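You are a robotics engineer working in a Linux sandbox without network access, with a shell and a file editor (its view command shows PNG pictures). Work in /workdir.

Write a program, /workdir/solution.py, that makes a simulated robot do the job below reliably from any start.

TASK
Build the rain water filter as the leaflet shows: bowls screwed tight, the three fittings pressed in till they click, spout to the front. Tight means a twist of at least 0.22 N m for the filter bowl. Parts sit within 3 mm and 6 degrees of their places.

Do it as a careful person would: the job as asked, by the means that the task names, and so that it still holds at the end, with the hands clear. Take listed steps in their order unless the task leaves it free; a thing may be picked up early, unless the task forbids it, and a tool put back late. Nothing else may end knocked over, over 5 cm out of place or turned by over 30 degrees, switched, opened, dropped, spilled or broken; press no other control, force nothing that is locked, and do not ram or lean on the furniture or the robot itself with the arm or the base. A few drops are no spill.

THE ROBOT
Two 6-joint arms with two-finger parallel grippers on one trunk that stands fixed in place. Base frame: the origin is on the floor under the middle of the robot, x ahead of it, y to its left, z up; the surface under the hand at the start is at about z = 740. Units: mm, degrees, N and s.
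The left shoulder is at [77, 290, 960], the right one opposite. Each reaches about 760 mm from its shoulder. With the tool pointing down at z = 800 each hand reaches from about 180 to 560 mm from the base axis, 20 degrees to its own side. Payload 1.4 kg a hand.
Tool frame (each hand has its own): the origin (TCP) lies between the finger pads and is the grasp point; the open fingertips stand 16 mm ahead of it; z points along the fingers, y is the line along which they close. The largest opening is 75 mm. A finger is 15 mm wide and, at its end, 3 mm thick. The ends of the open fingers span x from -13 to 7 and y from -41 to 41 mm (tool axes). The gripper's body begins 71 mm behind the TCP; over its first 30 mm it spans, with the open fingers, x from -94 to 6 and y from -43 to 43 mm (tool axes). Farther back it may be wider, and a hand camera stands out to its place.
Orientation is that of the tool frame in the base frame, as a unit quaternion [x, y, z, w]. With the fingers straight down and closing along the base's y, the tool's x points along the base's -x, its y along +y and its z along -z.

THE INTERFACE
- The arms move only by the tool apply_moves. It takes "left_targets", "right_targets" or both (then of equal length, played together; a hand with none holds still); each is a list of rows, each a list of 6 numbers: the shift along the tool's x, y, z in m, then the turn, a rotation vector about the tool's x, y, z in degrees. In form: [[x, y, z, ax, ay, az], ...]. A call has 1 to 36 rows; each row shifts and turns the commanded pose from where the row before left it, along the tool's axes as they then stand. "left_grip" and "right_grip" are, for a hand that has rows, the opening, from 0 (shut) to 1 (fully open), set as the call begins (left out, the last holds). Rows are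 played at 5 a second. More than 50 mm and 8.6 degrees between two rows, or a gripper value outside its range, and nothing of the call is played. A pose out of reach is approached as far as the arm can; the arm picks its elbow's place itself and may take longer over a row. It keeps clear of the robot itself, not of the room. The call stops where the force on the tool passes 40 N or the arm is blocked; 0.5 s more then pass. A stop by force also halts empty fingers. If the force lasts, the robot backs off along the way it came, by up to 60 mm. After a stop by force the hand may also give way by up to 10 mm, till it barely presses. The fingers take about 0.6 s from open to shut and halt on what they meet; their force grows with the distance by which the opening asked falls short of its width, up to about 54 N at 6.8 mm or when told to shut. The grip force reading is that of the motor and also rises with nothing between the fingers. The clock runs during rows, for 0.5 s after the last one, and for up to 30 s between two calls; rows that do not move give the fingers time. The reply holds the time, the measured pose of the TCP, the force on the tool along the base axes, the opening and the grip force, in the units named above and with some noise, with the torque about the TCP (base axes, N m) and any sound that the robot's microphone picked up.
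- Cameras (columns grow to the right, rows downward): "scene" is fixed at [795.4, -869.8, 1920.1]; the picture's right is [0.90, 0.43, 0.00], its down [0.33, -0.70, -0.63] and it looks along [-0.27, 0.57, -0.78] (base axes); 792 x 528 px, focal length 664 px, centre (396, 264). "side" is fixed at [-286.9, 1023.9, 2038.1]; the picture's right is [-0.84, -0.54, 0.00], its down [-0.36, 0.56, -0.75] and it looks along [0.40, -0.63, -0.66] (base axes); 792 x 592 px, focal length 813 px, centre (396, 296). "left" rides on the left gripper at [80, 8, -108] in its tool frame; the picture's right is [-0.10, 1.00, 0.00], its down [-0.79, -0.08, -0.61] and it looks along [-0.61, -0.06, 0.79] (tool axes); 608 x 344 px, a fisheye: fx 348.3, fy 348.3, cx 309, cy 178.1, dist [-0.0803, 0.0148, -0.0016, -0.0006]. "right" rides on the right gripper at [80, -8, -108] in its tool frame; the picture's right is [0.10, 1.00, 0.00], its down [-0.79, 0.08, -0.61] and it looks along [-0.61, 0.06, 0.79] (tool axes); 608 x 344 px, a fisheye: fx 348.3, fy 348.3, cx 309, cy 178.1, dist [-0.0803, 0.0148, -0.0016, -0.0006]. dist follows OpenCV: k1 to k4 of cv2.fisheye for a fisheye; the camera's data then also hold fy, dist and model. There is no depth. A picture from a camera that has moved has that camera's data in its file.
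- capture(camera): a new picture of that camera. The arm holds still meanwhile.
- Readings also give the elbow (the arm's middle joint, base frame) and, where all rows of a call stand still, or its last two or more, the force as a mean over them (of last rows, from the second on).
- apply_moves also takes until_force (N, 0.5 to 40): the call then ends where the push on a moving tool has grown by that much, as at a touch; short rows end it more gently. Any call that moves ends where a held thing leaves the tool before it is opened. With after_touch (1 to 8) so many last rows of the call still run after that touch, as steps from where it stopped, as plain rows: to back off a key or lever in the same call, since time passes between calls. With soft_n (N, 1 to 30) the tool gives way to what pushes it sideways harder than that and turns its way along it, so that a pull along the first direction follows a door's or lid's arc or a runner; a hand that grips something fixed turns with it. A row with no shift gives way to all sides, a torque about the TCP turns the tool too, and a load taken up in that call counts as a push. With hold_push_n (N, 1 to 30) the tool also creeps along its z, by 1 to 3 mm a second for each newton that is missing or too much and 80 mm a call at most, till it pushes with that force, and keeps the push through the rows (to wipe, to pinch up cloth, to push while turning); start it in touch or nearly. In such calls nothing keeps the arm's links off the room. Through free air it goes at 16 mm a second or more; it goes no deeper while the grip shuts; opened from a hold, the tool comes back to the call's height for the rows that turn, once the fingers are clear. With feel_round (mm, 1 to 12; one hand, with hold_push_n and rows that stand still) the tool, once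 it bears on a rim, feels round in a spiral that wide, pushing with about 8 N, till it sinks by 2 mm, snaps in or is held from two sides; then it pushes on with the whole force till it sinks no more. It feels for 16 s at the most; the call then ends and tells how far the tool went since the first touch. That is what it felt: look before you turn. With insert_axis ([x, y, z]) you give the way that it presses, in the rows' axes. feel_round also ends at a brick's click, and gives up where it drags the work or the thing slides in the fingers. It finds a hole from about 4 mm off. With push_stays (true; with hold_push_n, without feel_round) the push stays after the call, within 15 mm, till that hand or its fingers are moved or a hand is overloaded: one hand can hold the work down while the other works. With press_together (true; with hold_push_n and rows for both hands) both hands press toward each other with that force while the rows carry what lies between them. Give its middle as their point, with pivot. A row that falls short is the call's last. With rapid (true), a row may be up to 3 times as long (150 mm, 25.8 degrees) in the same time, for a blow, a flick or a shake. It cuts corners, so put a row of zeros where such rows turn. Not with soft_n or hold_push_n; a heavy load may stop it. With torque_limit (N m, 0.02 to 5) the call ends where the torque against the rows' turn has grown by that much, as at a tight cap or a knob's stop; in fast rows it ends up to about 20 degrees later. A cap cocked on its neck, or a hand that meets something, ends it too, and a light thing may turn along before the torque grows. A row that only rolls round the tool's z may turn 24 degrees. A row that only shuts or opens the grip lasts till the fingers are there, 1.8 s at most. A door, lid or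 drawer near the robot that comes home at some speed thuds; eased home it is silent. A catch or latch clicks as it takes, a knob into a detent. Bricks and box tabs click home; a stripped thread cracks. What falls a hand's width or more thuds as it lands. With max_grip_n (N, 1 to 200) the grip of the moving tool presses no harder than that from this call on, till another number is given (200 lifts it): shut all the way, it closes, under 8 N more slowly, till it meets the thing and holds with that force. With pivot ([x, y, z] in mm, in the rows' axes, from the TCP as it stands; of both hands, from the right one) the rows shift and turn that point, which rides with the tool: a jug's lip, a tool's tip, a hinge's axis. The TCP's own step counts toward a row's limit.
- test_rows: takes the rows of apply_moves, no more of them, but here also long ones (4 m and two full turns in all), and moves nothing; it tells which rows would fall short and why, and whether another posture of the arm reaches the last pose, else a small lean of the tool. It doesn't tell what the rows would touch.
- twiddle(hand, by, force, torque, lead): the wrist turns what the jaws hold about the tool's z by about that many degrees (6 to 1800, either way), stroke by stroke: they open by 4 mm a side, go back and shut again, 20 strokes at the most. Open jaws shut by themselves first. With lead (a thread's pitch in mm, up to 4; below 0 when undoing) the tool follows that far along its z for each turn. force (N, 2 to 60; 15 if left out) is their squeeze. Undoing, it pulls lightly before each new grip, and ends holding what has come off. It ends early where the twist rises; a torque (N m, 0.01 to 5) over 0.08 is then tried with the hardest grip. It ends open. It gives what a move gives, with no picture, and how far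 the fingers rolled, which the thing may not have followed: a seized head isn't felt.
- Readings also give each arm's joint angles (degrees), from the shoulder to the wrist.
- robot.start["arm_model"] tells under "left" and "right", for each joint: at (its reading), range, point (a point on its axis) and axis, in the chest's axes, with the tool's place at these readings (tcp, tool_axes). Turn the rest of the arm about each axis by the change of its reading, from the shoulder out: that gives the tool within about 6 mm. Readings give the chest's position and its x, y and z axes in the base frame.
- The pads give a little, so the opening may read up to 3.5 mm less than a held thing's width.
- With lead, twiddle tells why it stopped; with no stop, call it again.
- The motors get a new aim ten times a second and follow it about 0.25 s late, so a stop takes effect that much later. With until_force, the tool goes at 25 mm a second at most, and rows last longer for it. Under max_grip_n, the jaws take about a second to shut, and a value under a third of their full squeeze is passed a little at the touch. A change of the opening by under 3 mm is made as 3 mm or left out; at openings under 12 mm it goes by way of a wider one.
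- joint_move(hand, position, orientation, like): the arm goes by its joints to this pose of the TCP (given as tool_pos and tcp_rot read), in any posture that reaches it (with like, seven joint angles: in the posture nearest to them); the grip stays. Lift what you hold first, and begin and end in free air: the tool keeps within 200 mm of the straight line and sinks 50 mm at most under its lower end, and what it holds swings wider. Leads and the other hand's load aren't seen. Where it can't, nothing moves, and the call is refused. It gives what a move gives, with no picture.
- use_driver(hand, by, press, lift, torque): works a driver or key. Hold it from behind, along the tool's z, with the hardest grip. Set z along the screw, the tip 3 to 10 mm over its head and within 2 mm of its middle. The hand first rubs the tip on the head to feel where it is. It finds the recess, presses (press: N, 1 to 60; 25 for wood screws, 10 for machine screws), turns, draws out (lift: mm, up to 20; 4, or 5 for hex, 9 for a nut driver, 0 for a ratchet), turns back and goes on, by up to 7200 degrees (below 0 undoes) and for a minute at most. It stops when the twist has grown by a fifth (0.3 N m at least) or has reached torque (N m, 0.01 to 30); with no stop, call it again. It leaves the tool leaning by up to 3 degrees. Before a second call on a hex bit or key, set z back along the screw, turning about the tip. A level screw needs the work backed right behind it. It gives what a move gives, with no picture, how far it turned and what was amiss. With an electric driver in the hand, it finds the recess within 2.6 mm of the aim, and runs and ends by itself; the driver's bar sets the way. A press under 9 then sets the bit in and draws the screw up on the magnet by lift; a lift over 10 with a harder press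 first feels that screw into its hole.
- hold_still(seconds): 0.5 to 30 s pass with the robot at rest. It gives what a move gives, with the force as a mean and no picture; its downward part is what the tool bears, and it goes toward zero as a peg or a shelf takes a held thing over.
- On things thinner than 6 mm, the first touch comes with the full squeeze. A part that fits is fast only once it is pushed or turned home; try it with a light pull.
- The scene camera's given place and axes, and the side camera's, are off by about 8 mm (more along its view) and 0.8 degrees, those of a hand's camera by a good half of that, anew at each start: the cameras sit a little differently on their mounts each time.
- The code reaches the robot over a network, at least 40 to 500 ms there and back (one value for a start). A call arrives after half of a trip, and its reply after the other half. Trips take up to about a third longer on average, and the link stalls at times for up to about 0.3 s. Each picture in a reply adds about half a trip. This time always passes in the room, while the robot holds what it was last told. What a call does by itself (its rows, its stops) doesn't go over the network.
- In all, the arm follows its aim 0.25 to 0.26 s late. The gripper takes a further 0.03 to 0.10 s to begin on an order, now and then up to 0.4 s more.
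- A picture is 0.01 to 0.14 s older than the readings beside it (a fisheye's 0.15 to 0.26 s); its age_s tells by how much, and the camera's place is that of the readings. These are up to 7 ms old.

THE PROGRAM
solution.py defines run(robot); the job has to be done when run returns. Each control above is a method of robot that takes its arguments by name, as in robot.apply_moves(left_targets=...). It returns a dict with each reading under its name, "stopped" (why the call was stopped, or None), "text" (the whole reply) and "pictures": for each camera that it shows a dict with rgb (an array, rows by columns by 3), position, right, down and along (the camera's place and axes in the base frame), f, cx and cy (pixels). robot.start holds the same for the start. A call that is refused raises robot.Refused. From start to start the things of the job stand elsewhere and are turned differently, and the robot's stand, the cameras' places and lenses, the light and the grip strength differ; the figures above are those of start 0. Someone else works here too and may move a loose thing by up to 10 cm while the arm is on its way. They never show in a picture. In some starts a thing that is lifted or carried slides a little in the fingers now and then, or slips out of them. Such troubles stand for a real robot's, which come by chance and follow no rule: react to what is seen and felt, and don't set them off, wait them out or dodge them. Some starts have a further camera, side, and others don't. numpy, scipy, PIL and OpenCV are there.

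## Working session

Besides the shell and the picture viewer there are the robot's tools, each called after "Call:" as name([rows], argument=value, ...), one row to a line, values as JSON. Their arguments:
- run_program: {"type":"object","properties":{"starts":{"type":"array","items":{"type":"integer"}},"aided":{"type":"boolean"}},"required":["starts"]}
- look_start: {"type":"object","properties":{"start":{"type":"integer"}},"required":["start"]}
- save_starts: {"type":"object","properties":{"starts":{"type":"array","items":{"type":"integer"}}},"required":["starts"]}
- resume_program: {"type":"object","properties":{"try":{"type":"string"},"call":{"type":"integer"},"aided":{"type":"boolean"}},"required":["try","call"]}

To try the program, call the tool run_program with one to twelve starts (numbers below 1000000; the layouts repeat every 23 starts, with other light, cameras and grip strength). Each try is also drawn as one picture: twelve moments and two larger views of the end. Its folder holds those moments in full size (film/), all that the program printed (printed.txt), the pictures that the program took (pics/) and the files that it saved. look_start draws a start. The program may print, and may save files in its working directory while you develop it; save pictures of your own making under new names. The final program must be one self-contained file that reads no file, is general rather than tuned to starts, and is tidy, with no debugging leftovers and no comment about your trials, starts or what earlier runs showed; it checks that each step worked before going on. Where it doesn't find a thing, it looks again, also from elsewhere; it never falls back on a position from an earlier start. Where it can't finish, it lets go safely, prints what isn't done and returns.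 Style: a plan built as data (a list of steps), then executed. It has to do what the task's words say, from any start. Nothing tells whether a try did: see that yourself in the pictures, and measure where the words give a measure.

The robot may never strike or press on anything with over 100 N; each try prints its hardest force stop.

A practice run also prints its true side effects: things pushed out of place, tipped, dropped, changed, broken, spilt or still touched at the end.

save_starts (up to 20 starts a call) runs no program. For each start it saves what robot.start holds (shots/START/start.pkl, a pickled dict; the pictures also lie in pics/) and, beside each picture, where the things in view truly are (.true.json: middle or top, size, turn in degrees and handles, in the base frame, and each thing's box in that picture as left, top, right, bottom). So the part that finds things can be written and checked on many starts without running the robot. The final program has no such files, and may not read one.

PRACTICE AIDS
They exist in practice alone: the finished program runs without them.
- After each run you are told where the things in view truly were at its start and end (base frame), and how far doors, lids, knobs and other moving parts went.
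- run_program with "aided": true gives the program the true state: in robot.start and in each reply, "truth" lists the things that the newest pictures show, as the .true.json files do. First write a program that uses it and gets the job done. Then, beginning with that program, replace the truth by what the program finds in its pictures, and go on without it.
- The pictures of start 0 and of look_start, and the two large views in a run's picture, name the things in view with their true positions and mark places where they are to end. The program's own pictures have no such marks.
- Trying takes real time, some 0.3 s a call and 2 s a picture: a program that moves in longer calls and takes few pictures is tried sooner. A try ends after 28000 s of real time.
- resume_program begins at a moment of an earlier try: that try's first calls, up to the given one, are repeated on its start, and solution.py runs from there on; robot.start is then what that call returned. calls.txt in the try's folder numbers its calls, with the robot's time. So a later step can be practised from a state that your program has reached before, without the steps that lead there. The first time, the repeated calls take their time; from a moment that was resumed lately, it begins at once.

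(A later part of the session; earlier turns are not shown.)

```bash
cd /workdir; cat src/d_vision.py src/dz_search.py
```

```text
# ---------------------------------------------------------------- pictures

def lead(a, b):
    return (a - b) / (a + b + 0.03)


def hue(r, g, b):
    return (r - g) / np.maximum(r - b, 0.02)


def oddness(r, g, b):
    """How much a pixel differs from those around it, as on a mirror."""
    grey = np.log(r + g + b + 0.2)
    around = cv2.medianBlur(np.clip(grey * 60 + 100, 0, 255).astype(np.uint8), 51) / 60 - 100 / 60
    return np.maximum(np.abs(grey - around), 1.5 * cv2.morphologyEx(grey, cv2.MORPH_GRADIENT, np.ones((2, 2))))


# How much a pixel has a colour, from its red, green and blue as shares of the table's.
COLOURS = {
    'blue': lambda r, g, b: ramp(lead(b, r), 0.32, 0.5),
    'grey': lambda r, g, b: ramp(lead(b, r), 0.5, 0.32) * ramp(g, 0.26, 0.52),
    'hole': lambda r, g, b: ramp(g, 0.58, 0.35),
    'dark': lambda r, g, b: ramp(np.maximum(r, b), 0.75, 0.45),
    'black': lambda r, g, b: ramp(np.maximum(r, b), 0.6, 0.36),
    'white': lambda r, g, b: ramp(lead(b, r), 0.02, 0.07) * ramp(lead(b, r), 0.3, 0.2) * ramp(g, 0.45, 0.75),
    'glass': lambda r, g, b: ramp(lead(b, r), 0.02, 0.07) * ramp(lead(b, r), 0.45, 0.3) * ramp(g, 0.3, 0.5),
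    'red': lambda r, g, b: ramp(lead(r, g), 0.2, 0.33) * ramp(r, 0.2, 0.35),
    'orange': lambda r, g, b: ramp(lead(r, b), 0.2, 0.4) * ramp(hue(r, g, b), 0.6, 0.48) * ramp(r, 0.55, 0.9),
    'brass': lambda r, g, b: ramp(lead(r, b), 0.14, 0.3) * ramp(hue(r, g, b), 0.38, 0.28) * ramp(r, 0.2, 0.4),
    'wood': lambda r, g, b: ramp(lead(r, b), 0.04, 0.34) * ramp(r, 0.15, 0.3),
    'chrome': lambda r, g, b: ramp(cv2.GaussianBlur(oddness(r, g, b), (0, 0), 1), 0.1, 0.25),
}


class Shot:
    """A picture with the pose of its camera."""

    def __init__(self, picture, pose, tints):
        self.lens, self.pose = Lens(picture), pose
        rgb = picture['rgb'].astype(np.float32)
        some = rgb[::3, ::3].reshape(-1, 3) + 1
        top = some.max(1)
        some = some[(top - some.min(1) < 0.4 * top) & (some[:, 0] > some[:, 2]) & (top > 75)]
        if len(some) < 100:
            raise Trouble('the picture shows no table')
        tints.append(np.median(some / some[:, 1:2], 0))
        tint = np.median(tints, 0)
        apart = norm(some / some[:, 1:2] - tint)
        self.raw = rgb / (tint * np.median(some[apart <= max(0.06, np.percentile(apart, 10)), 1])).astype(np.float32)
        self.soft = cv2.GaussianBlur(self.raw, (0, 0), 0.7)
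        self.blind = np.zeros(rgb.shape[:2], np.uint8)
        self.maps, self.covers = {}, {}

    def map(self, colour):
        if colour not in self.maps:
            self.maps[colour] = COLOURS[colour](*np.moveaxis(self.soft, 2, 0))
        return self.maps[colour]

    def pixels(self, points):
        return self.lens.project(apply(inv(self.pose), points))

    def sees(self, points, border=4):
        pixels = self.pixels(points)
        return self.lens.inside(pixels, border) & (pick(self.blind, pixels) == 0)

    def paint(self, canvas, piece, T, value, corner=(0, 0)):
        """Fills the piece's silhouette; T is its pose in the camera."""
        points = apply(T, piece.polygon(inv(T)[:3, 3]))
        if len(points) and points[:, 2].max() > 0:
            cv2.fillPoly(canvas, [np.round((self.lens.project(points) - corner) * 8).astype(np.int32)], value, shift=3)

    def hide(self, pieces, T):
        for piece in pieces:
            self.paint(self.blind, piece, T, 1)
        self.blind = cv2.dilate(self.blind, np.ones((5, 5), np.uint8))

    def cover(self, scenery):
        """For each pixel, the height and the colour of the known thing that it shows."""
        step = 4
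        pixels = np.dstack(np.meshgrid(*[np.arange(1.5, n, step) for n in self.lens.size]))
        rays = self.lens.rays(pixels.reshape(-1, 2))
        reach, colours = np.full(len(rays), 1e7), np.full(len(rays), 'table', 'U8')
        for pieces, T in scenery:
            key = (id(pieces), T.tobytes())
            if key not in self.covers:
                _, colour, distance = first_hit([(pieces, inv(self.pose) @ T)], rays)
                where = np.nonzero(distance < 1e7)[0]
                self.covers[key] = (where, colour[where], distance[where])
            where, colour, distance = self.covers[key]
            nearer = distance < reach[where]
            reach[where[nearer]], colours[where[nearer]] = distance[nearer], colour[nearer]
        heights = np.where(reach < 1e7, self.pose[2, 3] + reach * (rays @ self.pose[2, :3]), 0)
        return heights.reshape(pixels.shape[:2]), colours.reshape(pixels.shape[:2])

    def usable(self, colour, height, cover):
        """The pixels that tell whether something of this colour is at this height."""
        heights, colours = cover
        free = (colours == 'table') | ((heights < height) & np.isin(colours, ('wood', 'blue')) & (colours != colour))
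        free = cv2.resize(free.astype(np.uint8), None, fx=4, fy=4, interpolation=cv2.INTER_NEAREST)
        return (cv2.erode(free, np.ones((5, 5), np.uint8))[:len(self.blind), :self.blind.shape[1]] > self.blind).astype(np.float32)

    def step_along(self, colour, pixels, normals, radius, blind=True):
        """How far along each normal the colour ends, and whether such an end is there."""
        s = np.arange(-radius - 2.5, radius + 2.51, 0.5)
        line = pixels[:, None] + s[:, None] * normals[:, None]
        total = np.cumsum(sample(self.map(colour), line), 1)
        drop = (2 * total[:, 5:-5] - total[:, :-10] - total[:, 10:]) / 5
        if blind:
            hidden = np.cumsum(sample(self.blind, line), 1)
            drop[hidden[:, 10:] > hidden[:, :-10]] = 0
        s = s[5:-5] + 0.25
        best = np.argmax(drop * (1 - 0.4 * (s / (radius + 1)) ** 2), 1)
        offset, found = s[best], drop[np.arange(len(best)), best] > (0.2 if colour == 'wood' else 0.35)
        across = normals[:, None, ::-1] * (1, -1)
        for _ in range(2):
            line = pixels[:, None] + (offset[:, None] + np.arange(-3, 3.01, 0.5))[..., None] * normals[:, None]
            profile = sum(sample(self.raw, line + a * across) for a in (-1, 0, 1))
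            outer = profile[:, -2:].mean(1)
            contrast = profile[:, :2].mean(1) - outer
            share = np.einsum('nsk,nk->ns', profile - outer[:, None], contrast) / (norm(contrast) ** 2 + 1e-6)[:, None]
            offset = offset + np.clip(share[:, 2:-2].sum(1) * 0.5 - 2.25, -1.5, 1.5)
        return offset, found & (np.abs(offset) < radius + 1)

    def match(self, pieces, T, radius, others=(), wanted=None, blind=True, slack=0.001):
        """Pairs the borders of a thing at T (in the camera) with the picture's."""
        points, normals, inner, outer = self.lens.borders(pieces, T, others)
        pixels = self.lens.project(apply(T, points))
        flip = ~np.isin(inner, list(COLOURS)) & np.isin(outer, [p.colour for p in pieces])
        flip = (flip | (np.isin(inner, ('chrome', 'steel', 'white')) & (outer == 'blue'))) & (wanted is None)
        inner, normals = np.where(flip, outer, inner), np.where(flip[:, None], -normals, normals)
        use = np.isin(inner, list(COLOURS))
        if blind:
            use &= pick(self.blind, pixels) == 0
        if wanted:
            use &= wanted(points, inner, outer)
        found = np.zeros(len(points), bool)
        for colour in set(inner[use]):
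            k = use & (inner == colour)
            offset, found[k] = self.step_along(colour, pixels[k], normals[k], radius, blind)
            pixels[k] += offset[:, None] * normals[k]
        return Edges(self.lens, points[found], normals[found], pixels[found], int(use.sum()), slack)


@dataclass
class Edges:
    """Points of a thing, and where the picture has them across their borders; all may be off by slack pixels together."""
    lens: Lens
    points: np.ndarray
    normals: np.ndarray
    pixels: np.ndarray
    expected: int
    slack: float

    def errors(self, T):
        return np.sum((self.lens.project(apply(T, self.points)) - self.pixels) * self.normals, 1)

    def weighed(self, errors, scale):
        """The errors' weights, the covariance of the common offset, and what is left of the errors without it."""
        left = errors
        for widen in (3, 1.5, 1):
            weight = 0.25 / ((widen * scale) ** 2 + left ** 2)
            spread = np.linalg.inv(self.normals.T @ (self.normals * weight[:, None]) + np.eye(2) / self.slack ** 2)
            left = errors - self.normals @ spread @ self.normals.T @ (weight * errors)
        return weight, spread, left

    def agreeing(self, T):
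        return int(np.sum(np.abs(self.weighed(self.errors(T), 0.7)[2]) < 1.2))

    def equations(self, T, pivot, scale):
        """The normal equations for twisting the thing about the pivot; both poses are in the camera."""
        errors = self.errors(T)
        slope = np.transpose([(self.errors(shift(0.01 * axis) @ T) - errors) / 0.01 for axis in pivot[:3, :3].T])
        J = np.c_[slope, np.radians(np.cross(apply(inv(pivot) @ T, self.points), slope))]
        weight, spread, left = self.weighed(errors, scale)
        shared = J.T @ (self.normals * weight[:, None])
        return J.T @ (J * weight[:, None]) - shared @ spread @ shared.T, J.T @ (weight * left)


def align(views, pose, spread, radii, start=None, sense=1):
    """Moves a pose (whose errors have this covariance) till borders fit.

    Each view is a function of the pose, which gives the thing's and the pivot's poses in its camera, and a function
    that matches borders there; sense is -1 where the pose is the camera's. Returns the pose, the pictures' normal equations, the borders that agree and expected.
    """
    stiffness, best = np.linalg.inv(spread), pose if start is None else start
    for radius in radii:
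        matches = [match(place(best)[0], radius) for place, match in views]
        for scale in (radius / 2, radius / 3, radius / 4):
            parts = [m.equations(*place(best), max(scale, 0.5)) for m, (place, _) in zip(matches, views)]
            H, g = sum(p[0] for p in parts), sense * sum(p[1] for p in parts)
            step = -np.linalg.solve(H + stiffness, g + stiffness @ untwist(inv(pose) @ best))
            best, g = best @ twist(step), g + H @ step
    agreeing = sum(m.agreeing(place(best)[0]) for m, (place, _) in zip(matches, views))
    return best, H, g, agreeing, sum(m.expected for m in matches)


def spread_of(*sigmas):
    return np.diag(np.repeat(np.array(sigmas, float), 6 // len(sigmas)) ** 2)


def plan_view(shot, colour, height, xs, ys):
    """How much each point of a level plane shows this colour; nought where it is not in view."""
    points = np.stack(np.broadcast_arrays(xs[None], ys[:, None], height), -1)
    return sample(shot.map(colour), shot.pixels(points)) * shot.sees(points)


def find_manifold(shots):
    """The manifold's pose, roughly, from cameras that are only roughly known."""
    cell = 5.0
    xs, ys = np.arange(100, 1000, cell), np.arange(-800, 800, cell)
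    blue = sum(plan_view(s, 'blue', TABLE + 25, xs, ys) for s in shots)
    u, v = np.meshgrid(np.arange(-130, 131, cell), np.arange(-270, 271, cell))
    best = (0.0, None)
    for yaw in range(-20, 21, 4):
        x, y, _ = np.abs(np.moveaxis(apply(rz(-yaw), np.dstack([u, v, 0 * u])), -1, 0))
        shape = np.where((x < 45) & (y < 218), 1, np.where((x > 75) | (y > 235), -0.3, 0)).astype(np.float32)
        fit = cv2.matchTemplate(blue.astype(np.float32), shape, cv2.TM_CCORR) / np.sum(shape > 0) * (1 - abs(yaw) / 100)
        row, column = np.unravel_index(fit.argmax(), fit.shape)
        if fit.max() > max(best[0], 0.4):
            best = (fit.max(), shift(xs[column] + 130, ys[row] + 270, TABLE) @ rz(yaw))
    return best[1]


def aim_at_manifold(shot, body, pose):
    """The camera's pose, turned so that the manifold's body covers the picture's blue."""
    pad, size = 25, shot.lens.size // 4
    blue = cv2.resize((2 * shot.map('blue') - 1) * (shot.blind == 0), tuple(size), interpolation=cv2.INTER_AREA)
    rays = shot.lens.rays(np.dstack(np.meshgrid(*[np.arange(-pad, n + pad) * 4 + 1.5 for n in size])).reshape(-1, 2))
    best = (-np.inf, None)
    for roll in (-6, -3, 0, 3, 6):
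        T = inv(pose) @ shot.pose @ rz(roll)
        covered = np.isfinite(body.hit(T[:3, 3], rays @ T[:3, :3].T)).reshape(size[::-1] + 2 * pad)
        fit = cv2.matchTemplate(covered.astype(np.float32), blue.astype(np.float32), cv2.TM_CCORR)
        down, right = np.degrees((np.array(np.unravel_index(fit.argmax(), fit.shape)) - pad) * 4 / shot.lens.focal[0])
        if fit.max() > best[0]:
            best = (fit.max(), shot.pose @ rz(roll) @ ry(right) @ rx(-down))
    return best[1]


class Calibration:
    """Where an arm's tool and camera truly are, for given joint readings, learnt from pictures.

    The unknowns are a shift and lean of the arm's foot, the joints' offsets and the twist of the camera's mount.
    """
    PRIOR = np.array([25, 25, 15, 0.6, 1.5, 3, 1, 1, 3, 2, 3, 3, 3, 6, 0.4, 0.4, 0.4])
    PLAY = np.array([-0.19, -0.07, -0.03, -0.05, -0.08, -0.05])
    SCATTER = spread_of(0.6, 0.12)
    MIDDLE = shift(450, 0, 800)

    def __init__(self, hand):
        self.hand, self.values, self.spread = hand, np.zeros(17), np.diag(self.PRIOR ** 2)
        self.sightings, self.finger_sightings = [], []

    def foot(self, values):
        return self.MIDDLE @ twist(np.r_[values[:5], 0]) @ inv(self.MIDDLE)

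    def mount(self, values=None):
        return nominal_mount(self.hand) @ twist((self.values if values is None else values)[11:])

    def tool(self, q, values=None):
        values = self.values if values is None else values
        return self.foot(values) @ forward(self.hand, q + values[5:11])

    def joints(self, T):
        return inverse(self.hand, inv(self.foot(self.values)) @ T) - self.values[5:11]

    def handle(self, q, values=None):
        """A frame near the tool that is fixed to the camera."""
        return self.tool(q, values) @ self.mount(values) @ inv(nominal_mount(self.hand))

    def slopes(self, q, poses):
        """How far the handles lie from the poses, and how that changes with the unknowns."""
        def apart(values):
            T = inv(poses) @ self.handle(q, values)
            return np.c_[T[:, :3, 3], Rotation.from_matrix(T[:, :3, :3]).as_rotvec(degrees=True)]
        now = apart(self.values)
        return now, np.stack([(apart(self.values + d) - now) / 0.01 for d in 0.01 * np.eye(17)], -1)

    @staticmethod
    def loosened(H, g, scatter):
        keep = np.linalg.inv(np.eye(6) + H @ scatter)
        return keep @ H, keep @ g

    def solve(self):
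        for _ in range(2):
            H, g = np.diag(self.PRIOR ** -2.0), self.values / self.PRIOR ** 2
            for mount, Hk, gk in self.finger_sightings:
                H[11:, 11:] += Hk
                g[11:] += gk + Hk @ untwist(inv(mount) @ self.mount())
            if self.sightings:
                q, poses, Hs, gs = (np.array(a) for a in zip(*self.sightings))
                apart, J = self.slopes(q, poses)
                pull = gs + np.einsum('nij,nj->ni', Hs, apart)
                misfit = np.einsum('ni,nij,nj->n', pull, np.linalg.inv(Hs + 1e-3 * np.eye(6)), pull)
                trust = 1 / (1 + misfit / max(15, 3 * np.median(misfit)))
                H += np.einsum('n,nia,nij,njb->ab', trust, J, Hs, J, optimize=True)
                g += np.einsum('n,nia,ni->a', trust, J, pull)
            self.spread = np.linalg.inv(H)
            self.values = self.values - self.spread @ g

    def learn_mount(self, shot, opening):
        """Fits the camera's mount to the fingers in its picture."""
        fingers = gripper_pieces(opening)
        view = (lambda mount: (inv(mount), np.eye(4)),
                lambda T, radius: shot.match(fingers, T, radius, wanted=lambda p, *_: p[:, 2] > -54, blind=False))
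        mount, H, g, agreeing, expected = align([view], nominal_mount(self.hand), spread_of(*self.PRIOR[11:]),
                                                (25, 16, 10, 6, 3, 2), self.mount(), -1)
        if agreeing > 0.5 * expected:
            self.finger_sightings.append((mount, *self.loosened(H, g, spread_of(0.3, 0.1))))
            self.solve()

    def camera(self, q, sighting=None):
        """The camera's pose, with what its own picture says about it."""
        handle = self.handle(q)
        if sighting:
            _, pose, H, g = sighting
            handle = handle @ twist(-self.SCATTER @ (g + H @ untwist(inv(pose) @ handle)))
        return handle @ nominal_mount(self.hand)

    def learn(self, shot, q, manifold, others=()):
        """Fits the camera's pose to the manifold in its picture; returns the sighting, if there is one."""
        def wanted(points, inner, outer):
            return np.where(inner == 'blue', (points[:, 2] > 5) & (points[:, 2] < DECK + 0.1) & (outer == 'table'),
                            (inner == 'hole') | (outer == 'blue'))

        def match(T, radius):
            camera = manifold.pose @ inv(T)
            return shot.match(manifold.pieces, T, radius, [(p, inv(camera) @ at) for p, at in others], wanted)

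        mount, handle = nominal_mount(self.hand), self.handle(q)
        J = self.slopes(q[None], handle[None])[1][0]
        spread = J @ self.spread @ J.T + self.SCATTER
        doubt = math.sqrt(np.trace(spread[:3, :3])) + 4 * math.sqrt(np.trace(spread[3:, 3:]))
        start = aim_at_manifold(shot, manifold.pieces[0], manifold.pose) @ inv(mount) if doubt > 12 else handle
        view = (lambda P: (inv(P @ mount) @ manifold.pose, inv(mount)), match)
        radii = (20, 14, 9, 6, 3, 2) if doubt > 12 else (10, 6, 3, 2) if doubt > 4 else (6, 3, 2)
        handle, H, g, agreeing, expected = align([view], handle, 4 * spread, radii, start, -1)
        if agreeing < max(30, 0.55 * expected):
            return None
        self.sightings.append((q, handle, *self.loosened(H, g, self.SCATTER)))
        self.solve()
        return self.sightings[-1]


# ---------------------------------------------------------------- finding things

CELL = 3.0


class Search:
    """Looks for things in a rectangle of the table, in level slices through what the pictures show."""

    def __init__(self, shots, low, high):
        self.shots = shots
        self.xs, self.ys = (np.arange(a, b, CELL) for a, b in zip(low, high))
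        self.projections = {}

    def projection(self, height):
        if height not in self.projections:
            points = np.stack(np.broadcast_arrays(self.xs[None], self.ys[:, None], height), -1).astype(np.float32)
            self.projections = {height: []}
            for shot in self.shots:
                coarse = apply(inv(shot.pose), cv2.resize(points, None, fx=0.25, fy=0.25, interpolation=cv2.INTER_AREA))
                weight = np.clip(300 / norm(coarse), 0, 1.5) ** 2 * (norm(coarse) < 750)
                fine = cv2.resize(np.dstack([shot.lens.project(coarse), weight]).astype(np.float32), points.shape[1::-1])
                self.projections[height].append((fine[..., :2].copy(), fine[..., 2]))
        return self.projections[height]

    def slice(self, colour, height, covers):
        """How well the pictures agree that each place at this height has the colour."""
        total, weights = 0.0, 0.12
        for shot, cover, (pixels, weight) in zip(self.shots, covers, self.projection(height)):
            usable = shot.usable(colour, height, cover)
            total = total + weight * cv2.remap(shot.map(colour) * usable, pixels, None, cv2.INTER_LINEAR)
            weights = weights + weight * cv2.remap(usable, pixels, None, cv2.INTER_LINEAR)
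        return (total / weights) ** 2

    def peaks(self, kind, pose, heights, slices):
        """The places, with how well they fit, where the slices look like the sections of a thing turned like this."""
        half = int(kind.radius / CELL) + 4
        offsets = np.dstack(np.meshgrid(*2 * [np.arange(-half, half + 1) * CELL]))
        fit, shares = 0, 0
        for height in heights:
            points = apply(inv(pose), np.dstack([offsets, np.full(offsets.shape[:2], height)]))
            for colour, section in sections(kind, points).items():
                around = cv2.dilate(section, np.ones((5, 5))) - section
                shape = section / section.sum() - around / around.sum()
                share = 0.5 if colour == 'chrome' else 1
                fit = fit + share * cv2.filter2D(slices(colour, height), -1, shape, borderType=cv2.BORDER_CONSTANT)
                shares += share
        fit = fit / shares
        rows, columns = np.nonzero((fit == cv2.dilate(fit, np.ones((9, 9)))) & (fit > max(0.08, fit.max() / 3)))
        return [(fit[r, c], shift(self.xs[c], self.ys[r], 0) @ pose) for r, c in zip(rows, columns)]

    def guesses(self, kind, rests, scenery, count):
        """For each rest, the poses that fit the slices best."""
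        covers = [shot.cover(scenery) for shot in self.shots]
        slices = functools.cache(lambda colour, height: self.slice(colour, height, covers))
        chosen = []
        for turned, on, heights in rests:
            symmetric = kind.round and abs(turned[2, 2]) > 0.999
            yaws = [0.0] if symmetric else np.arange(-45, 46, 3.0) if kind.radius > 90 else np.arange(0, 360, 10.0)
            peaks = [peak for yaw in yaws
                     for peak in self.peaks(kind, rz(yaw) @ kind.resting(turned, on), np.add(heights, TABLE + on), slices)]
            enough = len(chosen) + count
            for fit, pose in sorted(peaks, key=lambda peak: -peak[0])[:200]:
                if len(chosen) < enough and not any(alike(kind, pose, other, 12, 22) for _, other in chosen):
                    chosen.append((fit, pose))
        best = max([fit for fit, _ in chosen], default=0)
        return [(fit, pose) for fit, pose in chosen if fit > 0.45 * best]

    def find(self, kind, scenery, count=1, rests=None, lean=3.0, hints=()):
        """The best fits for so many things of a kind; fewer where the pictures show no more."""
        fits = []
        for fit, pose in self.guesses(kind, rests or kind.rests, scenery, 2 * count + 2) + [(0.2, hint) for hint in hints]:
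            views = best_views(kind, pose, self.shots)
            if views:
                radii, tilt = ((7, 4, 2.5, 2.5), lean) if kind.radius < 70 else ((10, 7, 4, 2.5, 2.5), 1.5)
                fits.append((fit, fit_thing(kind, pose, level_spread(kind, pose, 5, 2, tilt, 10), views, scenery, radii)))
        found = []
        for _, fit in sorted(fits, key=lambda pair: -pair[0] - pair[1].share):
            if fit.share > 0.33 and len(found) < count and not any(alike(kind, fit.pose, f.pose, 40, 360) for f in found):
                found.append(fit)
        return found


def sections(kind, points):
    """For each colour that can be told, which of the points lie in a piece of it."""
    out = {}
    for piece in kind.pieces:
        low, high = piece.points.min(0) - 0.5, piece.points.max(0) + 0.5
        inside = ((points > low) & (points < high)).all(-1)
        inside[inside] = (points[inside] @ piece.normals.T + piece.offsets).max(-1, initial=-1) < 0.5
        if piece.colour in COLOURS and inside.any():
            out[piece.colour] = np.maximum(out.get(piece.colour, 0), inside.astype(np.float32))
    return out


def apart(kind, a, b):
    """The distance and the angle between two poses of a thing."""
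    angle = angle_between(a[..., :3, 2], b[..., :3, 2])
    if not kind.round:
        angle = np.maximum(angle, angle_between(a[..., :3, 0], b[..., :3, 0]))
    return norm(apply(a, kind.middle) - apply(b, kind.middle)), angle


def alike(kind, a, b, distance, angle):
    far, turned = apart(kind, a, b)
    return far < distance and turned < angle


def spread_about(pose, pivot, *sigmas):
    """The covariance, in a thing's own axes, of errors along and about the axes of another frame."""
    T = inv(pose) @ pivot
    A = np.kron(np.eye(2), T[:3, :3])
    A[:3, 3:] = np.radians(np.cross(T[:3, 3], T[:3, :3].T).T)
    return A @ spread_of(*sigmas) @ A.T


def level_spread(kind, pose, sideways, upward, lean, turn):
    return spread_about(pose, shift(apply(pose, kind.middle)), sideways, sideways, upward, lean, lean, turn)


@dataclass
class Fit:
    pose: np.ndarray
    spread: np.ndarray
    agreeing: int
    expected: int

    @property
    def share(self):
        return self.agreeing / (self.expected + 8)


def fit_thing(kind, pose, spread, shots, scenery, radii=(7, 4, 2.5, 2.5), slack=0.9):
    """Fits a thing's borders to those in the pictures, from a pose whose errors have this covariance."""
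    def view(shot):
        camera = inv(shot.pose)
        others = [(pieces, camera @ T) for pieces, T in scenery]
        scale = shot.lens.focal[0] / norm(apply(camera @ pose, kind.middle))
        return (lambda P: (camera @ P, camera @ P),
                lambda T, radius: shot.match(kind.pieces, T, max(2.5, radius * min(scale, 2.5)), others, slack=slack * scale))
    best, H, _, agreeing, expected = align([view(shot) for shot in shots], pose, spread, radii)
    return Fit(best, np.linalg.inv(H + np.linalg.inv(spread)), agreeing, expected)


def best_views(kind, pose, shots, count=4):
    """The pictures that show a thing largest, from different sides."""
    points, middle = apply(pose, kind.skin[::4]), apply(pose, kind.middle)
    eyes = np.array([shot.pose[:3, 3] for shot in shots]) - middle
    worth = np.array([shot.sees(points).mean() for shot in shots]) ** 2 / norm(eyes)
    chosen = []
    while len(chosen) < count and worth.max() > 1e-4:
        chosen.append(shots[worth.argmax()])
        worth = worth * np.clip(angle_between(eyes, eyes[worth.argmax()]) / 30, 0.3, 1) * (worth < worth.max())
    return chosen
```

```bash
cd /workdir; cat src/e_arm.py src/f_cell.py
```

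```text
# ---------------------------------------------------------------- an arm

class Arm:
    """One arm, steered by its joints; they are soft and lag behind their aim by their friction."""
    STIFFNESS = np.array([80.0, 80, 80, 10, 10, 10])
    RUN_UP = np.array([0.5, 0.8, 0.8, 1.2, 1.2, 1.2])

    def __init__(self, robot, hand):
        self.robot, self.hand, self.calibration = robot, hand, Calibration(hand)
        self.lag = {1: np.array([0.45, 1.15, 0.65, 0.85, 0.6, 0.55]), -1: np.array([-0.45, -1.6, -1.2, -0.85, -0.6, -0.55])}
        self.way, self.trim = np.ones(6), np.zeros(6)
        self.tints, self.sounds, self.synced = [], '', True
        self.held, self.grasp, self.width = None, None, 0.0
        self.read(robot.start)
        self.aim = self.reading.copy()

    def read(self, reply):
        q = np.delete(reply[self.hand + '_joint angles'], 2)
        J = np.radians(jacobian(self.hand, q)[:3])
        short = reply[self.hand + '_tool_pos'] - forward(self.hand, q)[:3, 3]
        self.reading = q + J.T @ np.linalg.solve(J @ J.T + np.eye(3), short)
        self.opening = float(reply[self.hand + '_opening'])
        self.force = np.array(reply.get(self.hand + '_mean force', reply[self.hand + '_contact_force']), float)
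        self.torque = np.array(reply[self.hand + '_torque'], float)
        self.sounds += ' '.join(line for line in reply.get('text', '').lower().splitlines() if line.startswith('heard'))

    @property
    def q(self):
        return self.reading + Calibration.PLAY * np.clip((self.aim - self.reading) / 0.3, -1, 1)

    @property
    def tool(self):
        return self.calibration.tool(self.q)

    def joints(self, T):
        return self.calibration.joints(T)

    def load(self):
        return [(self.held.pieces, self.tool @ self.grasp)] if self.held else []

    def lead(self):
        return np.where(self.way > 0, self.lag[1], self.lag[-1]) + self.trim

    def play(self, aims, opening=None, **options):
        """Sends the joints through these aims, one a row."""
        poses, last = [forward(self.hand, self.aim)], self.aim
        steps = []
        for aim in np.clip(aims, Q_LOW + 0.3, Q_HIGH - 0.3):
            aim[2] = max(aim[2], 17.0)
            span = untwist(inv(forward(self.hand, last)) @ forward(self.hand, aim))
            count = int(max(norm(span[:3]) / 42, norm(span[3:]) / 7.5)) + 1
            steps += [last + (aim - last) * (k + 1) / count for k in range(count)]
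            last = aim
        poses += list(forward(self.hand, steps))
        rows = [(untwist(inv(a) @ b) / (1000, 1000, 1000, 1, 1, 1)).tolist() for a, b in zip(poses, poses[1:])]
        if opening is not None:
            options[self.hand + '_grip'] = float(np.clip(opening / 75, 0, 1))
        for k in range(0, len(rows), 36):
            try:
                reply = self.robot.apply_moves(**{self.hand + '_targets': rows[k:k + 36]}, **options)
            except self.robot.Refused as refusal:
                raise Trouble(f'a move was refused: {refusal}') from refusal
            self.read(reply)
            self.aim = steps[k:k + 36][-1]
            if reply['stopped'] or 'out of reach' in reply['text']:
                self.aim, self.synced = self.reading.copy(), False
                raise Trouble(f"the {self.hand} arm was stopped: {reply['stopped'] or 'it fell short'}")

    def resync(self):
        """Makes the aim known again after a stop; the hand has to be in free air."""
        aim = np.clip(self.reading, Q_LOW + 2, Q_HIGH - 2)
        T = forward(self.hand, aim)
        try:
            self.read(self.robot.joint_move(hand=self.hand, position=T[:3, 3].tolist(), like=np.insert(aim, 2, 0).tolist(),
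                                            orientation=Rotation.from_matrix(T[:3, :3]).as_quat().tolist()))
            self.aim = aim
        except self.robot.Refused:
            pass
        self.synced = True

    def wait(self, rows=2, opening=None, **options):
        self.play([self.aim] * rows, opening, **options)

    def aims_for(self, postures, extra=0.0):
        """Aims that lead the postures by the friction of the joints as they move."""
        aims, last = [], self.q
        for q in postures:
            moved = np.abs(q - last) > 0.12
            way = np.where(moved, np.sign(q - last), self.way)
            self.trim[way != self.way] = 0
            self.way, last = way, np.where(moved, q, last)
            aims.append(q + self.lead() + extra)
        return aims

    def follow(self, postures, opening=None, rest=2, **options):
        aims = self.aims_for(postures)
        self.play(aims + aims[-1:] * rest, opening, **options)

    def line(self, goal, step=8.0):
        """Postures along the straight line from where the tool is, slowing down at the end."""
        span = untwist(inv(self.tool) @ goal)
        count = int(max(norm(span[:3]), 4 * norm(span[3:])) / step) + 1
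        shares = np.r_[np.arange(1, count), count - 0.55, count - 0.2, count] / count
        postures = self.joints(np.array([blend(self.tool, goal, s) for s in shares]))
        if leeway(postures).min() < 0:
            raise Trouble(f'a pose is out of reach of the {self.hand} arm')
        return postures

    def glide(self, goal, step=8.0, opening=None):
        self.follow(self.line(goal, step), opening)

    def miss(self, goal, point=(0, 0, 0)):
        """How far a point of the tool lies from where it would be at the goal."""
        return apply(self.tool, point) - apply(goal, point)

    def settle(self, goal, back, point=(0, 0, 0), tolerance=1.0, along=3.0, tries=6):
        """Runs up to the goal from back (a shift), again and again till the point is close across that way."""
        q, start = self.joints(goal), self.joints(shift(back) @ goal)
        if min(leeway(q), leeway(start)) < 0:
            raise Trouble(f'a pose is out of reach of the {self.hand} arm')
        way = np.where(q >= start, 1, -1)
        start = q - way * np.maximum(np.abs(q - start), self.RUN_UP)
        trim = np.zeros(6)
        for attempt in range(tries):
            aims = self.aims_for([start, start])
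            self.way, self.trim = way, trim
            self.play(aims + [start + (q - start) * s + self.lead() for s in (0.3, 0.55, 0.75, 0.9, 1, 1, 1)])
            error = np.clip(q - self.q, -1, 1)
            for sign, lag in self.lag.items():
                lag += 0.15 * (error + trim) * (way == sign)
            trim = 0.85 * trim + (0.65 if attempt == 0 else 0.4) * error
            self.trim = self.aim - q - np.where(way > 0, self.lag[1], self.lag[-1])
            miss = self.miss(goal, point)
            if max(norm(np.cross(miss, unit(back))) / tolerance, abs(miss @ unit(back)) / along) < 1 + 0.3 * attempt:
                break

    def bend_for(self, force, point, torque=(0, 0, 0)):
        """How much farther the joints have to aim for the tool to exert this force at a place, and this torque."""
        J = jacobian(self.hand, self.reading)
        moment = np.cross(point - self.tool[:3, 3], force) / 1000 + torque
        return np.degrees((J[:3].T @ force / 1000 + J[3:].T @ moment) / self.STIFFNESS)

    def push(self, force, point, q):
        """Pushes straight down at a point of the tool, which is held up near the posture q."""
        bend = self.bend_for(-force * UP, apply(self.tool, point))
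        way = np.where(np.abs(bend) > 0.4, np.sign(bend), self.way)
        self.trim[way != self.way], self.way = 0, way
        self.play([q + self.lead() + bend] * 3)

    def relax(self):
        self.trim = np.zeros(6)
        self.play([self.q + 0.5 * self.lead()] * 2)


# ---------------------------------------------------------------- the work place

@functools.cache
def gripper_balls(opening):
    """Balls that fill the gripper, its wrist and its camera: x, y, z and radius in the tool frame."""
    balls = []
    for z in (14.5, 10, 4, -3, -11, -20, -30, -41, -52):
        near, far, inner, outer = (np.interp(-z, -FINGER[:, 0], FINGER[:, k]) for k in (1, 2, 3, 5))
        r = (outer - inner) / 2
        balls += [(x, side * (opening / 2 + inner + r), z, r) for side in (1, -1)
                  for x in np.linspace(near - r, far + r, int((near - far) / max(5, 1.6 * r)) + 1)]
    wide = max(opening / 2 + 15, 43)
    balls += [(x, y, -70, 13) for x in (-80, -61, -42, -22, -3) for y in np.linspace(-wide, wide, 6)]
    balls += [(x, y, -90, 20) for x in (-73, -42, -10) for y in (-22, 22)]
    balls += [(-44, 0, z, r) for z, r in ((-118, 32), (-145, 34), (-175, 42))]
    return np.array(balls + [(x, 0, -126, 9) for x in (0, 17, 34, 51)] + [(83, y, -121, 22) for y in (-8, 8)])


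def firm_radii(balls):
    """The radii to count against what stands firm, which the fingertips may come closer to."""
    return balls[:, 3] - 5 * ramp(balls[:, 2], -12, 4) * (balls[:, 3] > 0)


def gaps(points, radii, obstacles, far):
    """The least gap, up to far, between each set of balls and the obstacles, given as (pieces, pose)."""
    count = points.shape[1]
    least, points = np.full(len(points), float(far)), points.reshape(-1, 3)
    reach = np.tile(radii, len(least)) + far
    low, high = points.T - reach, points.T + reach
    for pieces, T in obstacles:
        corners = apply(T, np.vstack([piece.points for piece in pieces]))
        near = np.nonzero(low[2] < corners[:, 2].max())[0]
        for axis in (1, 0):
            near = near[(low[axis, near] < corners[:, axis].max()) & (high[axis, near] > corners[:, axis].min())]
        local, rows, radius = apply(inv(T), points[near]), near // count, radii[near % count]
        for piece in pieces if len(near) else ():
            rough = norm(np.maximum(np.maximum(piece.points.min(0) - local, local - piece.points.max(0)), 0))
            k = np.nonzero((rough - radius < least[rows]) | (rough == 0))[0]
            exact = (local[k] @ piece.normals.T + piece.offsets).max(1, initial=-np.inf)
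            np.minimum.at(least, rows[k], np.where(exact > 0, np.maximum(exact, rough[k]), exact) - radius[k])
    return least


@dataclass(eq=False)
class Thing:
    """A thing on the table.

    Seat is its place along the manifold once it is there. It is lost while it has to be looked for, faint if it
    shows badly in pictures, threaded once it is being screwed on, and fast once it is tight or has clicked.
    """
    kind: Kind
    pose: np.ndarray
    seat: float = None
    lost: bool = False
    missed: int = 0
    faint: bool = False
    threaded: bool = False
    fast: bool = False

    def shows_in(self, fit):
        return fit.share > (0.2 if self.kind is BOWL else 0.3) * (0.6 if self.faint else 1)

    @property
    def pieces(self):
        return self.kind.pieces

    @property
    def middle(self):
        return apply(self.pose, self.kind.middle)


class Cell:
    """The robot and what it knows of the things before it."""
    PLATFORM = [block('dark', (-70, 168), (-436, 436), (795, 856))]
    HAUNT = [prism('dark', 140, 0, 95, sides=12)]

    def __init__(self, robot):
        self.robot = robot
        self.arms = {hand: Arm(robot, hand) for hand in SIDE}
        self.manifold, self.things, self.unknown = None, [], []
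        self.random = np.random.default_rng(0)

    def other(self, arm):
        return next(a for a in self.arms.values() if a is not arm)

    def standing(self, *but):
        held = [arm.held for arm in self.arms.values()]
        return [t for t in [self.manifold, *self.things] if t and not t.lost and t not in but and t not in held]

    def scenery(self, *but):
        return [(t.pieces, t.pose) for t in self.standing(*but)]

    # -- moving

    def clearance(self, arm, q, opening=None, but=(), extra=(), load=True, far=50):
        """The least gap, for each posture, between the arm with its load and anything else."""
        balls = gripper_balls(round(arm.opening if opening is None else opening))
        if load and arm.held:
            balls = np.vstack([balls, np.pad(apply(arm.grasp, arm.held.kind.skin), ((0, 0), (0, 1)))])
        values = arm.calibration.values
        frames = [arm.calibration.foot(values) @ T for T in links(arm.hand, np.atleast_2d(q) + values[5:11])]
        elbow, wrist = frames[2][:, :3, 3], frames[3][:, :3, 3]
        fore = np.stack([wrist + (elbow - wrist) * s for s in (0, 0.25, 0.5)], 1)
        points = np.concatenate([apply(frames[6], balls[:, :3]), fore], 1)
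        radii, lesser = (np.r_[r, 45, 45, 40] for r in (balls[:, 3], firm_radii(balls)))
        firm, loose = ([(t.pieces, t.pose) for t in self.standing(*but) if (t.kind in FIRM) == wanted] for wanted in (True, False))
        loose += [(self.HAUNT, shift(*t.middle[:2], TABLE)) for t in self.things if t.lost]
        loose += [*self.unknown, *extra, (self.PLATFORM, arm.calibration.foot(values))]
        return np.min([(points[..., 2] - lesser).min(1) - TABLE, gaps(points, lesser, firm, far), gaps(points, radii, loose, far)], 0)

    def path(self, arm, corners, step):
        postures = []
        for a, b in zip(corners, corners[1:]):
            count = int(np.abs((b - a) * (9, 10, 7, 5, 4, 4)).max() / step) + 1
            postures += [a + (b - a) * (k + 1) / count for k in range(count)]
        return np.array(postures)

    def route(self, arm, goal, opening):
        """Corners of a way through free air to a posture."""
        start = arm.q
        ends = self.clearance(arm, [start, goal], opening)
        lifts = [np.array([0, -a, -b, 0, 0, 0]) for a, b in ((0, 0), (7, 0), (14, 0), (24, -4), (36, -10), (12, 14))]
        ways = sorted(((a, b) for a in lifts for b in lifts), key=lambda pair: np.abs(pair).sum())
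        ways = [[start + a, goal + b] for a, b in ways]
        ways += [[start + a, (start + goal) / 2 + lifts[3] + self.random.normal(0, 15, 6), goal + b]
                 for a in lifts[1:] for b in lifts[1:]]
        best = (-np.inf, None)
        for middle in ways:
            corners = [start, *middle, goal]
            postures = self.path(arm, corners, 16)
            if leeway(postures).min() < min(1, leeway(start), leeway(goal)) - 0.01:
                continue
            tips = forward(arm.hand, np.vstack([start, postures, goal]))[:, :3, 3]
            need = np.minimum(25, np.minimum(ends[0] - 2 + 0.2 * norm(tips[1:-1] - tips[0]),
                                             ends[1] - 2 + 0.2 * norm(tips[1:-1] - tips[-1])))
            spare = (self.clearance(arm, postures, opening) - need).min()
            if spare > best[0]:
                best = (spare, corners)
            if spare >= 0:
                break
        if best[0] < -12:
            raise Trouble(f'no free way for the {arm.hand} arm')
        return best[1]

    def travel(self, arm, goal, opening=None):
        """Takes the arm to a posture, after moving the other one out of the way."""
        if not np.allclose(goal, self.rest_posture(arm)):
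            self.park(self.other(arm))
        if not arm.synced:
            arm.resync()
        if opening is not None and opening < arm.opening:
            arm.wait(1, opening)
        corners = self.route(arm, goal, opening)
        postures = self.path(arm, corners, 7.5)
        pace = np.where(self.clearance(arm, postures) > 45, 4, 2)
        chosen, k = [], 0
        while k < len(postures) - 1:
            chosen.append(postures[k])
            k += pace[k:k + 6].min()
        arm.follow(chosen + [goal], opening)

    @staticmethod
    def rest_posture(arm):
        return np.array([-38.0, 0, 95, 75, 90, 0])

    def park(self, arm):
        if np.abs(arm.q - self.rest_posture(arm)).max() > 6:
            self.travel(arm, self.rest_posture(arm))

    # -- looking

    def look(self, arm):
        """Takes a picture with the hand's camera, and learns from the manifold in it."""
        picture = self.robot.capture(camera=arm.hand)['pictures'][arm.hand]
        calibration, q = arm.calibration, arm.q
        shot = Shot(picture, calibration.camera(q), arm.tints)
        if len(calibration.finger_sightings) < 3 and not arm.held:
            calibration.learn_mount(shot, arm.opening)
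        shot.pose = calibration.camera(q)
        shot.hide(gripper_pieces(arm.opening), inv(calibration.mount()))
        others = self.scenery(self.manifold) + arm.load()
        deck = apply(self.manifold.pose, np.transpose(grid([-40, 40], np.linspace(-210, 210, 8), [DECK])))
        sighting = calibration.learn(shot, q, self.manifold, others) if shot.sees(deck).sum() >= 4 else None
        shot.arm, shot.q, shot.sighting = arm, q, sighting
        shot.pose = calibration.camera(q, sighting)
        shot.bias = calibration.camera(q) @ inv(shot.pose)
        return shot

    def viewpoint(self, arm, target, azimuth, depression, distance, roll=0.0):
        """A free posture from which the camera sees the target past the fingers, as nearly as can be from there."""
        a, d, r = grid(np.arange(-60, 61, 15), np.arange(-30, 31, 10), np.array([1, 1.15, 1.3, 1.55, 1.9]))
        cost = np.abs(a) / 30 + np.abs(d) / 15 + (r - 1) * 5
        sight = shift(target) @ rz(azimuth + a) @ ry(np.clip(depression + d, 12, 88) + 90) @ rz(90.0 + roll)
        cameras = sight @ shift(0, 0, -distance * r) @ rx(-13.0)
        postures = arm.joints(cameras @ inv(arm.calibration.mount()))
        order = [k for k in np.argsort(cost) if leeway(postures[k]) > 4]
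        for k in order[:120]:
            if self.in_sight(cameras[k], target) and self.clearance(arm, postures[k])[0] > 22:
                return postures[k]
        return None

    def in_sight(self, camera, target):
        eye = camera[:3, 3]
        reach = norm(target - eye) - 45
        for pieces, T in self.scenery():
            local, ray = apply(inv(T), eye), unit(target - eye) @ T[:3, :3]
            if any(piece.hit(local, ray[None])[0] < reach for piece in pieces):
                return False
        return True

    def bearing(self, arm, point):
        return heading(point - (60, 300 * SIDE[arm.hand], 0))

    def calibrate(self, arm):
        """Looks at the manifold from several sides; returns the pictures."""
        s, shots = SIDE[arm.hand], []
        for y, azimuth, depression, distance, roll in ((30, -10, 50, 400, 0), (130, -35, 55, 300, 10), (150, 15, 35, 300, -12),
                                                       (-20, -50, 28, 300, -8), (0, 5, 42, 260, 14), (-110, -30, 35, 330, 0)):
            target = apply(self.manifold.pose, (0, y * s, DECK))
            posture = self.viewpoint(arm, target, azimuth * s, depression, distance, roll)
            if posture is not None:
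                self.travel(arm, posture)
                shots.append(self.look(arm))
        if len(arm.calibration.sightings) < 3:
            raise Trouble(f'the {arm.hand} camera does not make out the manifold')
        return shots

    def table_points(self):
        x, y, _ = self.manifold.pose[:3, 3]
        points = np.transpose(grid(np.arange(x - 260, x + 240, 30), np.arange(y - 570, y + 600, 30), [TABLE + 15]))
        behind = (points[:, 0] > x + 130) & (np.abs(points[:, 1] - y + 55) < 190)
        return points[~behind & (norm(np.abs(points[:, :2]) - (60, 300)) < 690)]

    def sweep(self, arm, points, wanted, model):
        """Yields pictures till each point on the arm's side has been seen as often as wanted says."""
        s = SIDE[arm.hand]
        radius, swing, height, tilt, roll = grid([200, 280, 360, 440], np.arange(-60, 61, 12), [930, 1010], [0, 18, 36], [-35, 0, 35])
        spots = np.c_[60 + radius * np.cos(np.radians(swing)), 300 * s + radius * np.sin(np.radians(swing)), height]
        postures = arm.joints(tool_pose(spots, swing + roll, tilt))
        postures = postures[leeway(postures) > 5]
        postures = postures[self.clearance(arm, postures) > 25]
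        seen = apply(inv(arm.calibration.tool(postures) @ arm.calibration.mount()), points)
        pixels = model.lens.project(seen)
        blind = cv2.dilate(model.blind, np.ones((25, 25), np.uint8))
        covers = model.lens.inside(pixels, 22) & (pick(blind, pixels) == 0) & (norm(seen) < 520)
        for _ in range(7):
            gain = covers @ (np.maximum(wanted, 0) ** 2 * (points[:, 1] * s > -60))
            best = np.argmax(gain / (1 + np.abs(postures - arm.q).max(1) / 300))
            if gain[best] < 12:
                return
            self.travel(arm, postures[best])
            wanted -= covers[best]
            covers[np.abs(postures - postures[best]).max(1) < 20] = False
            yield self.look(arm)
```

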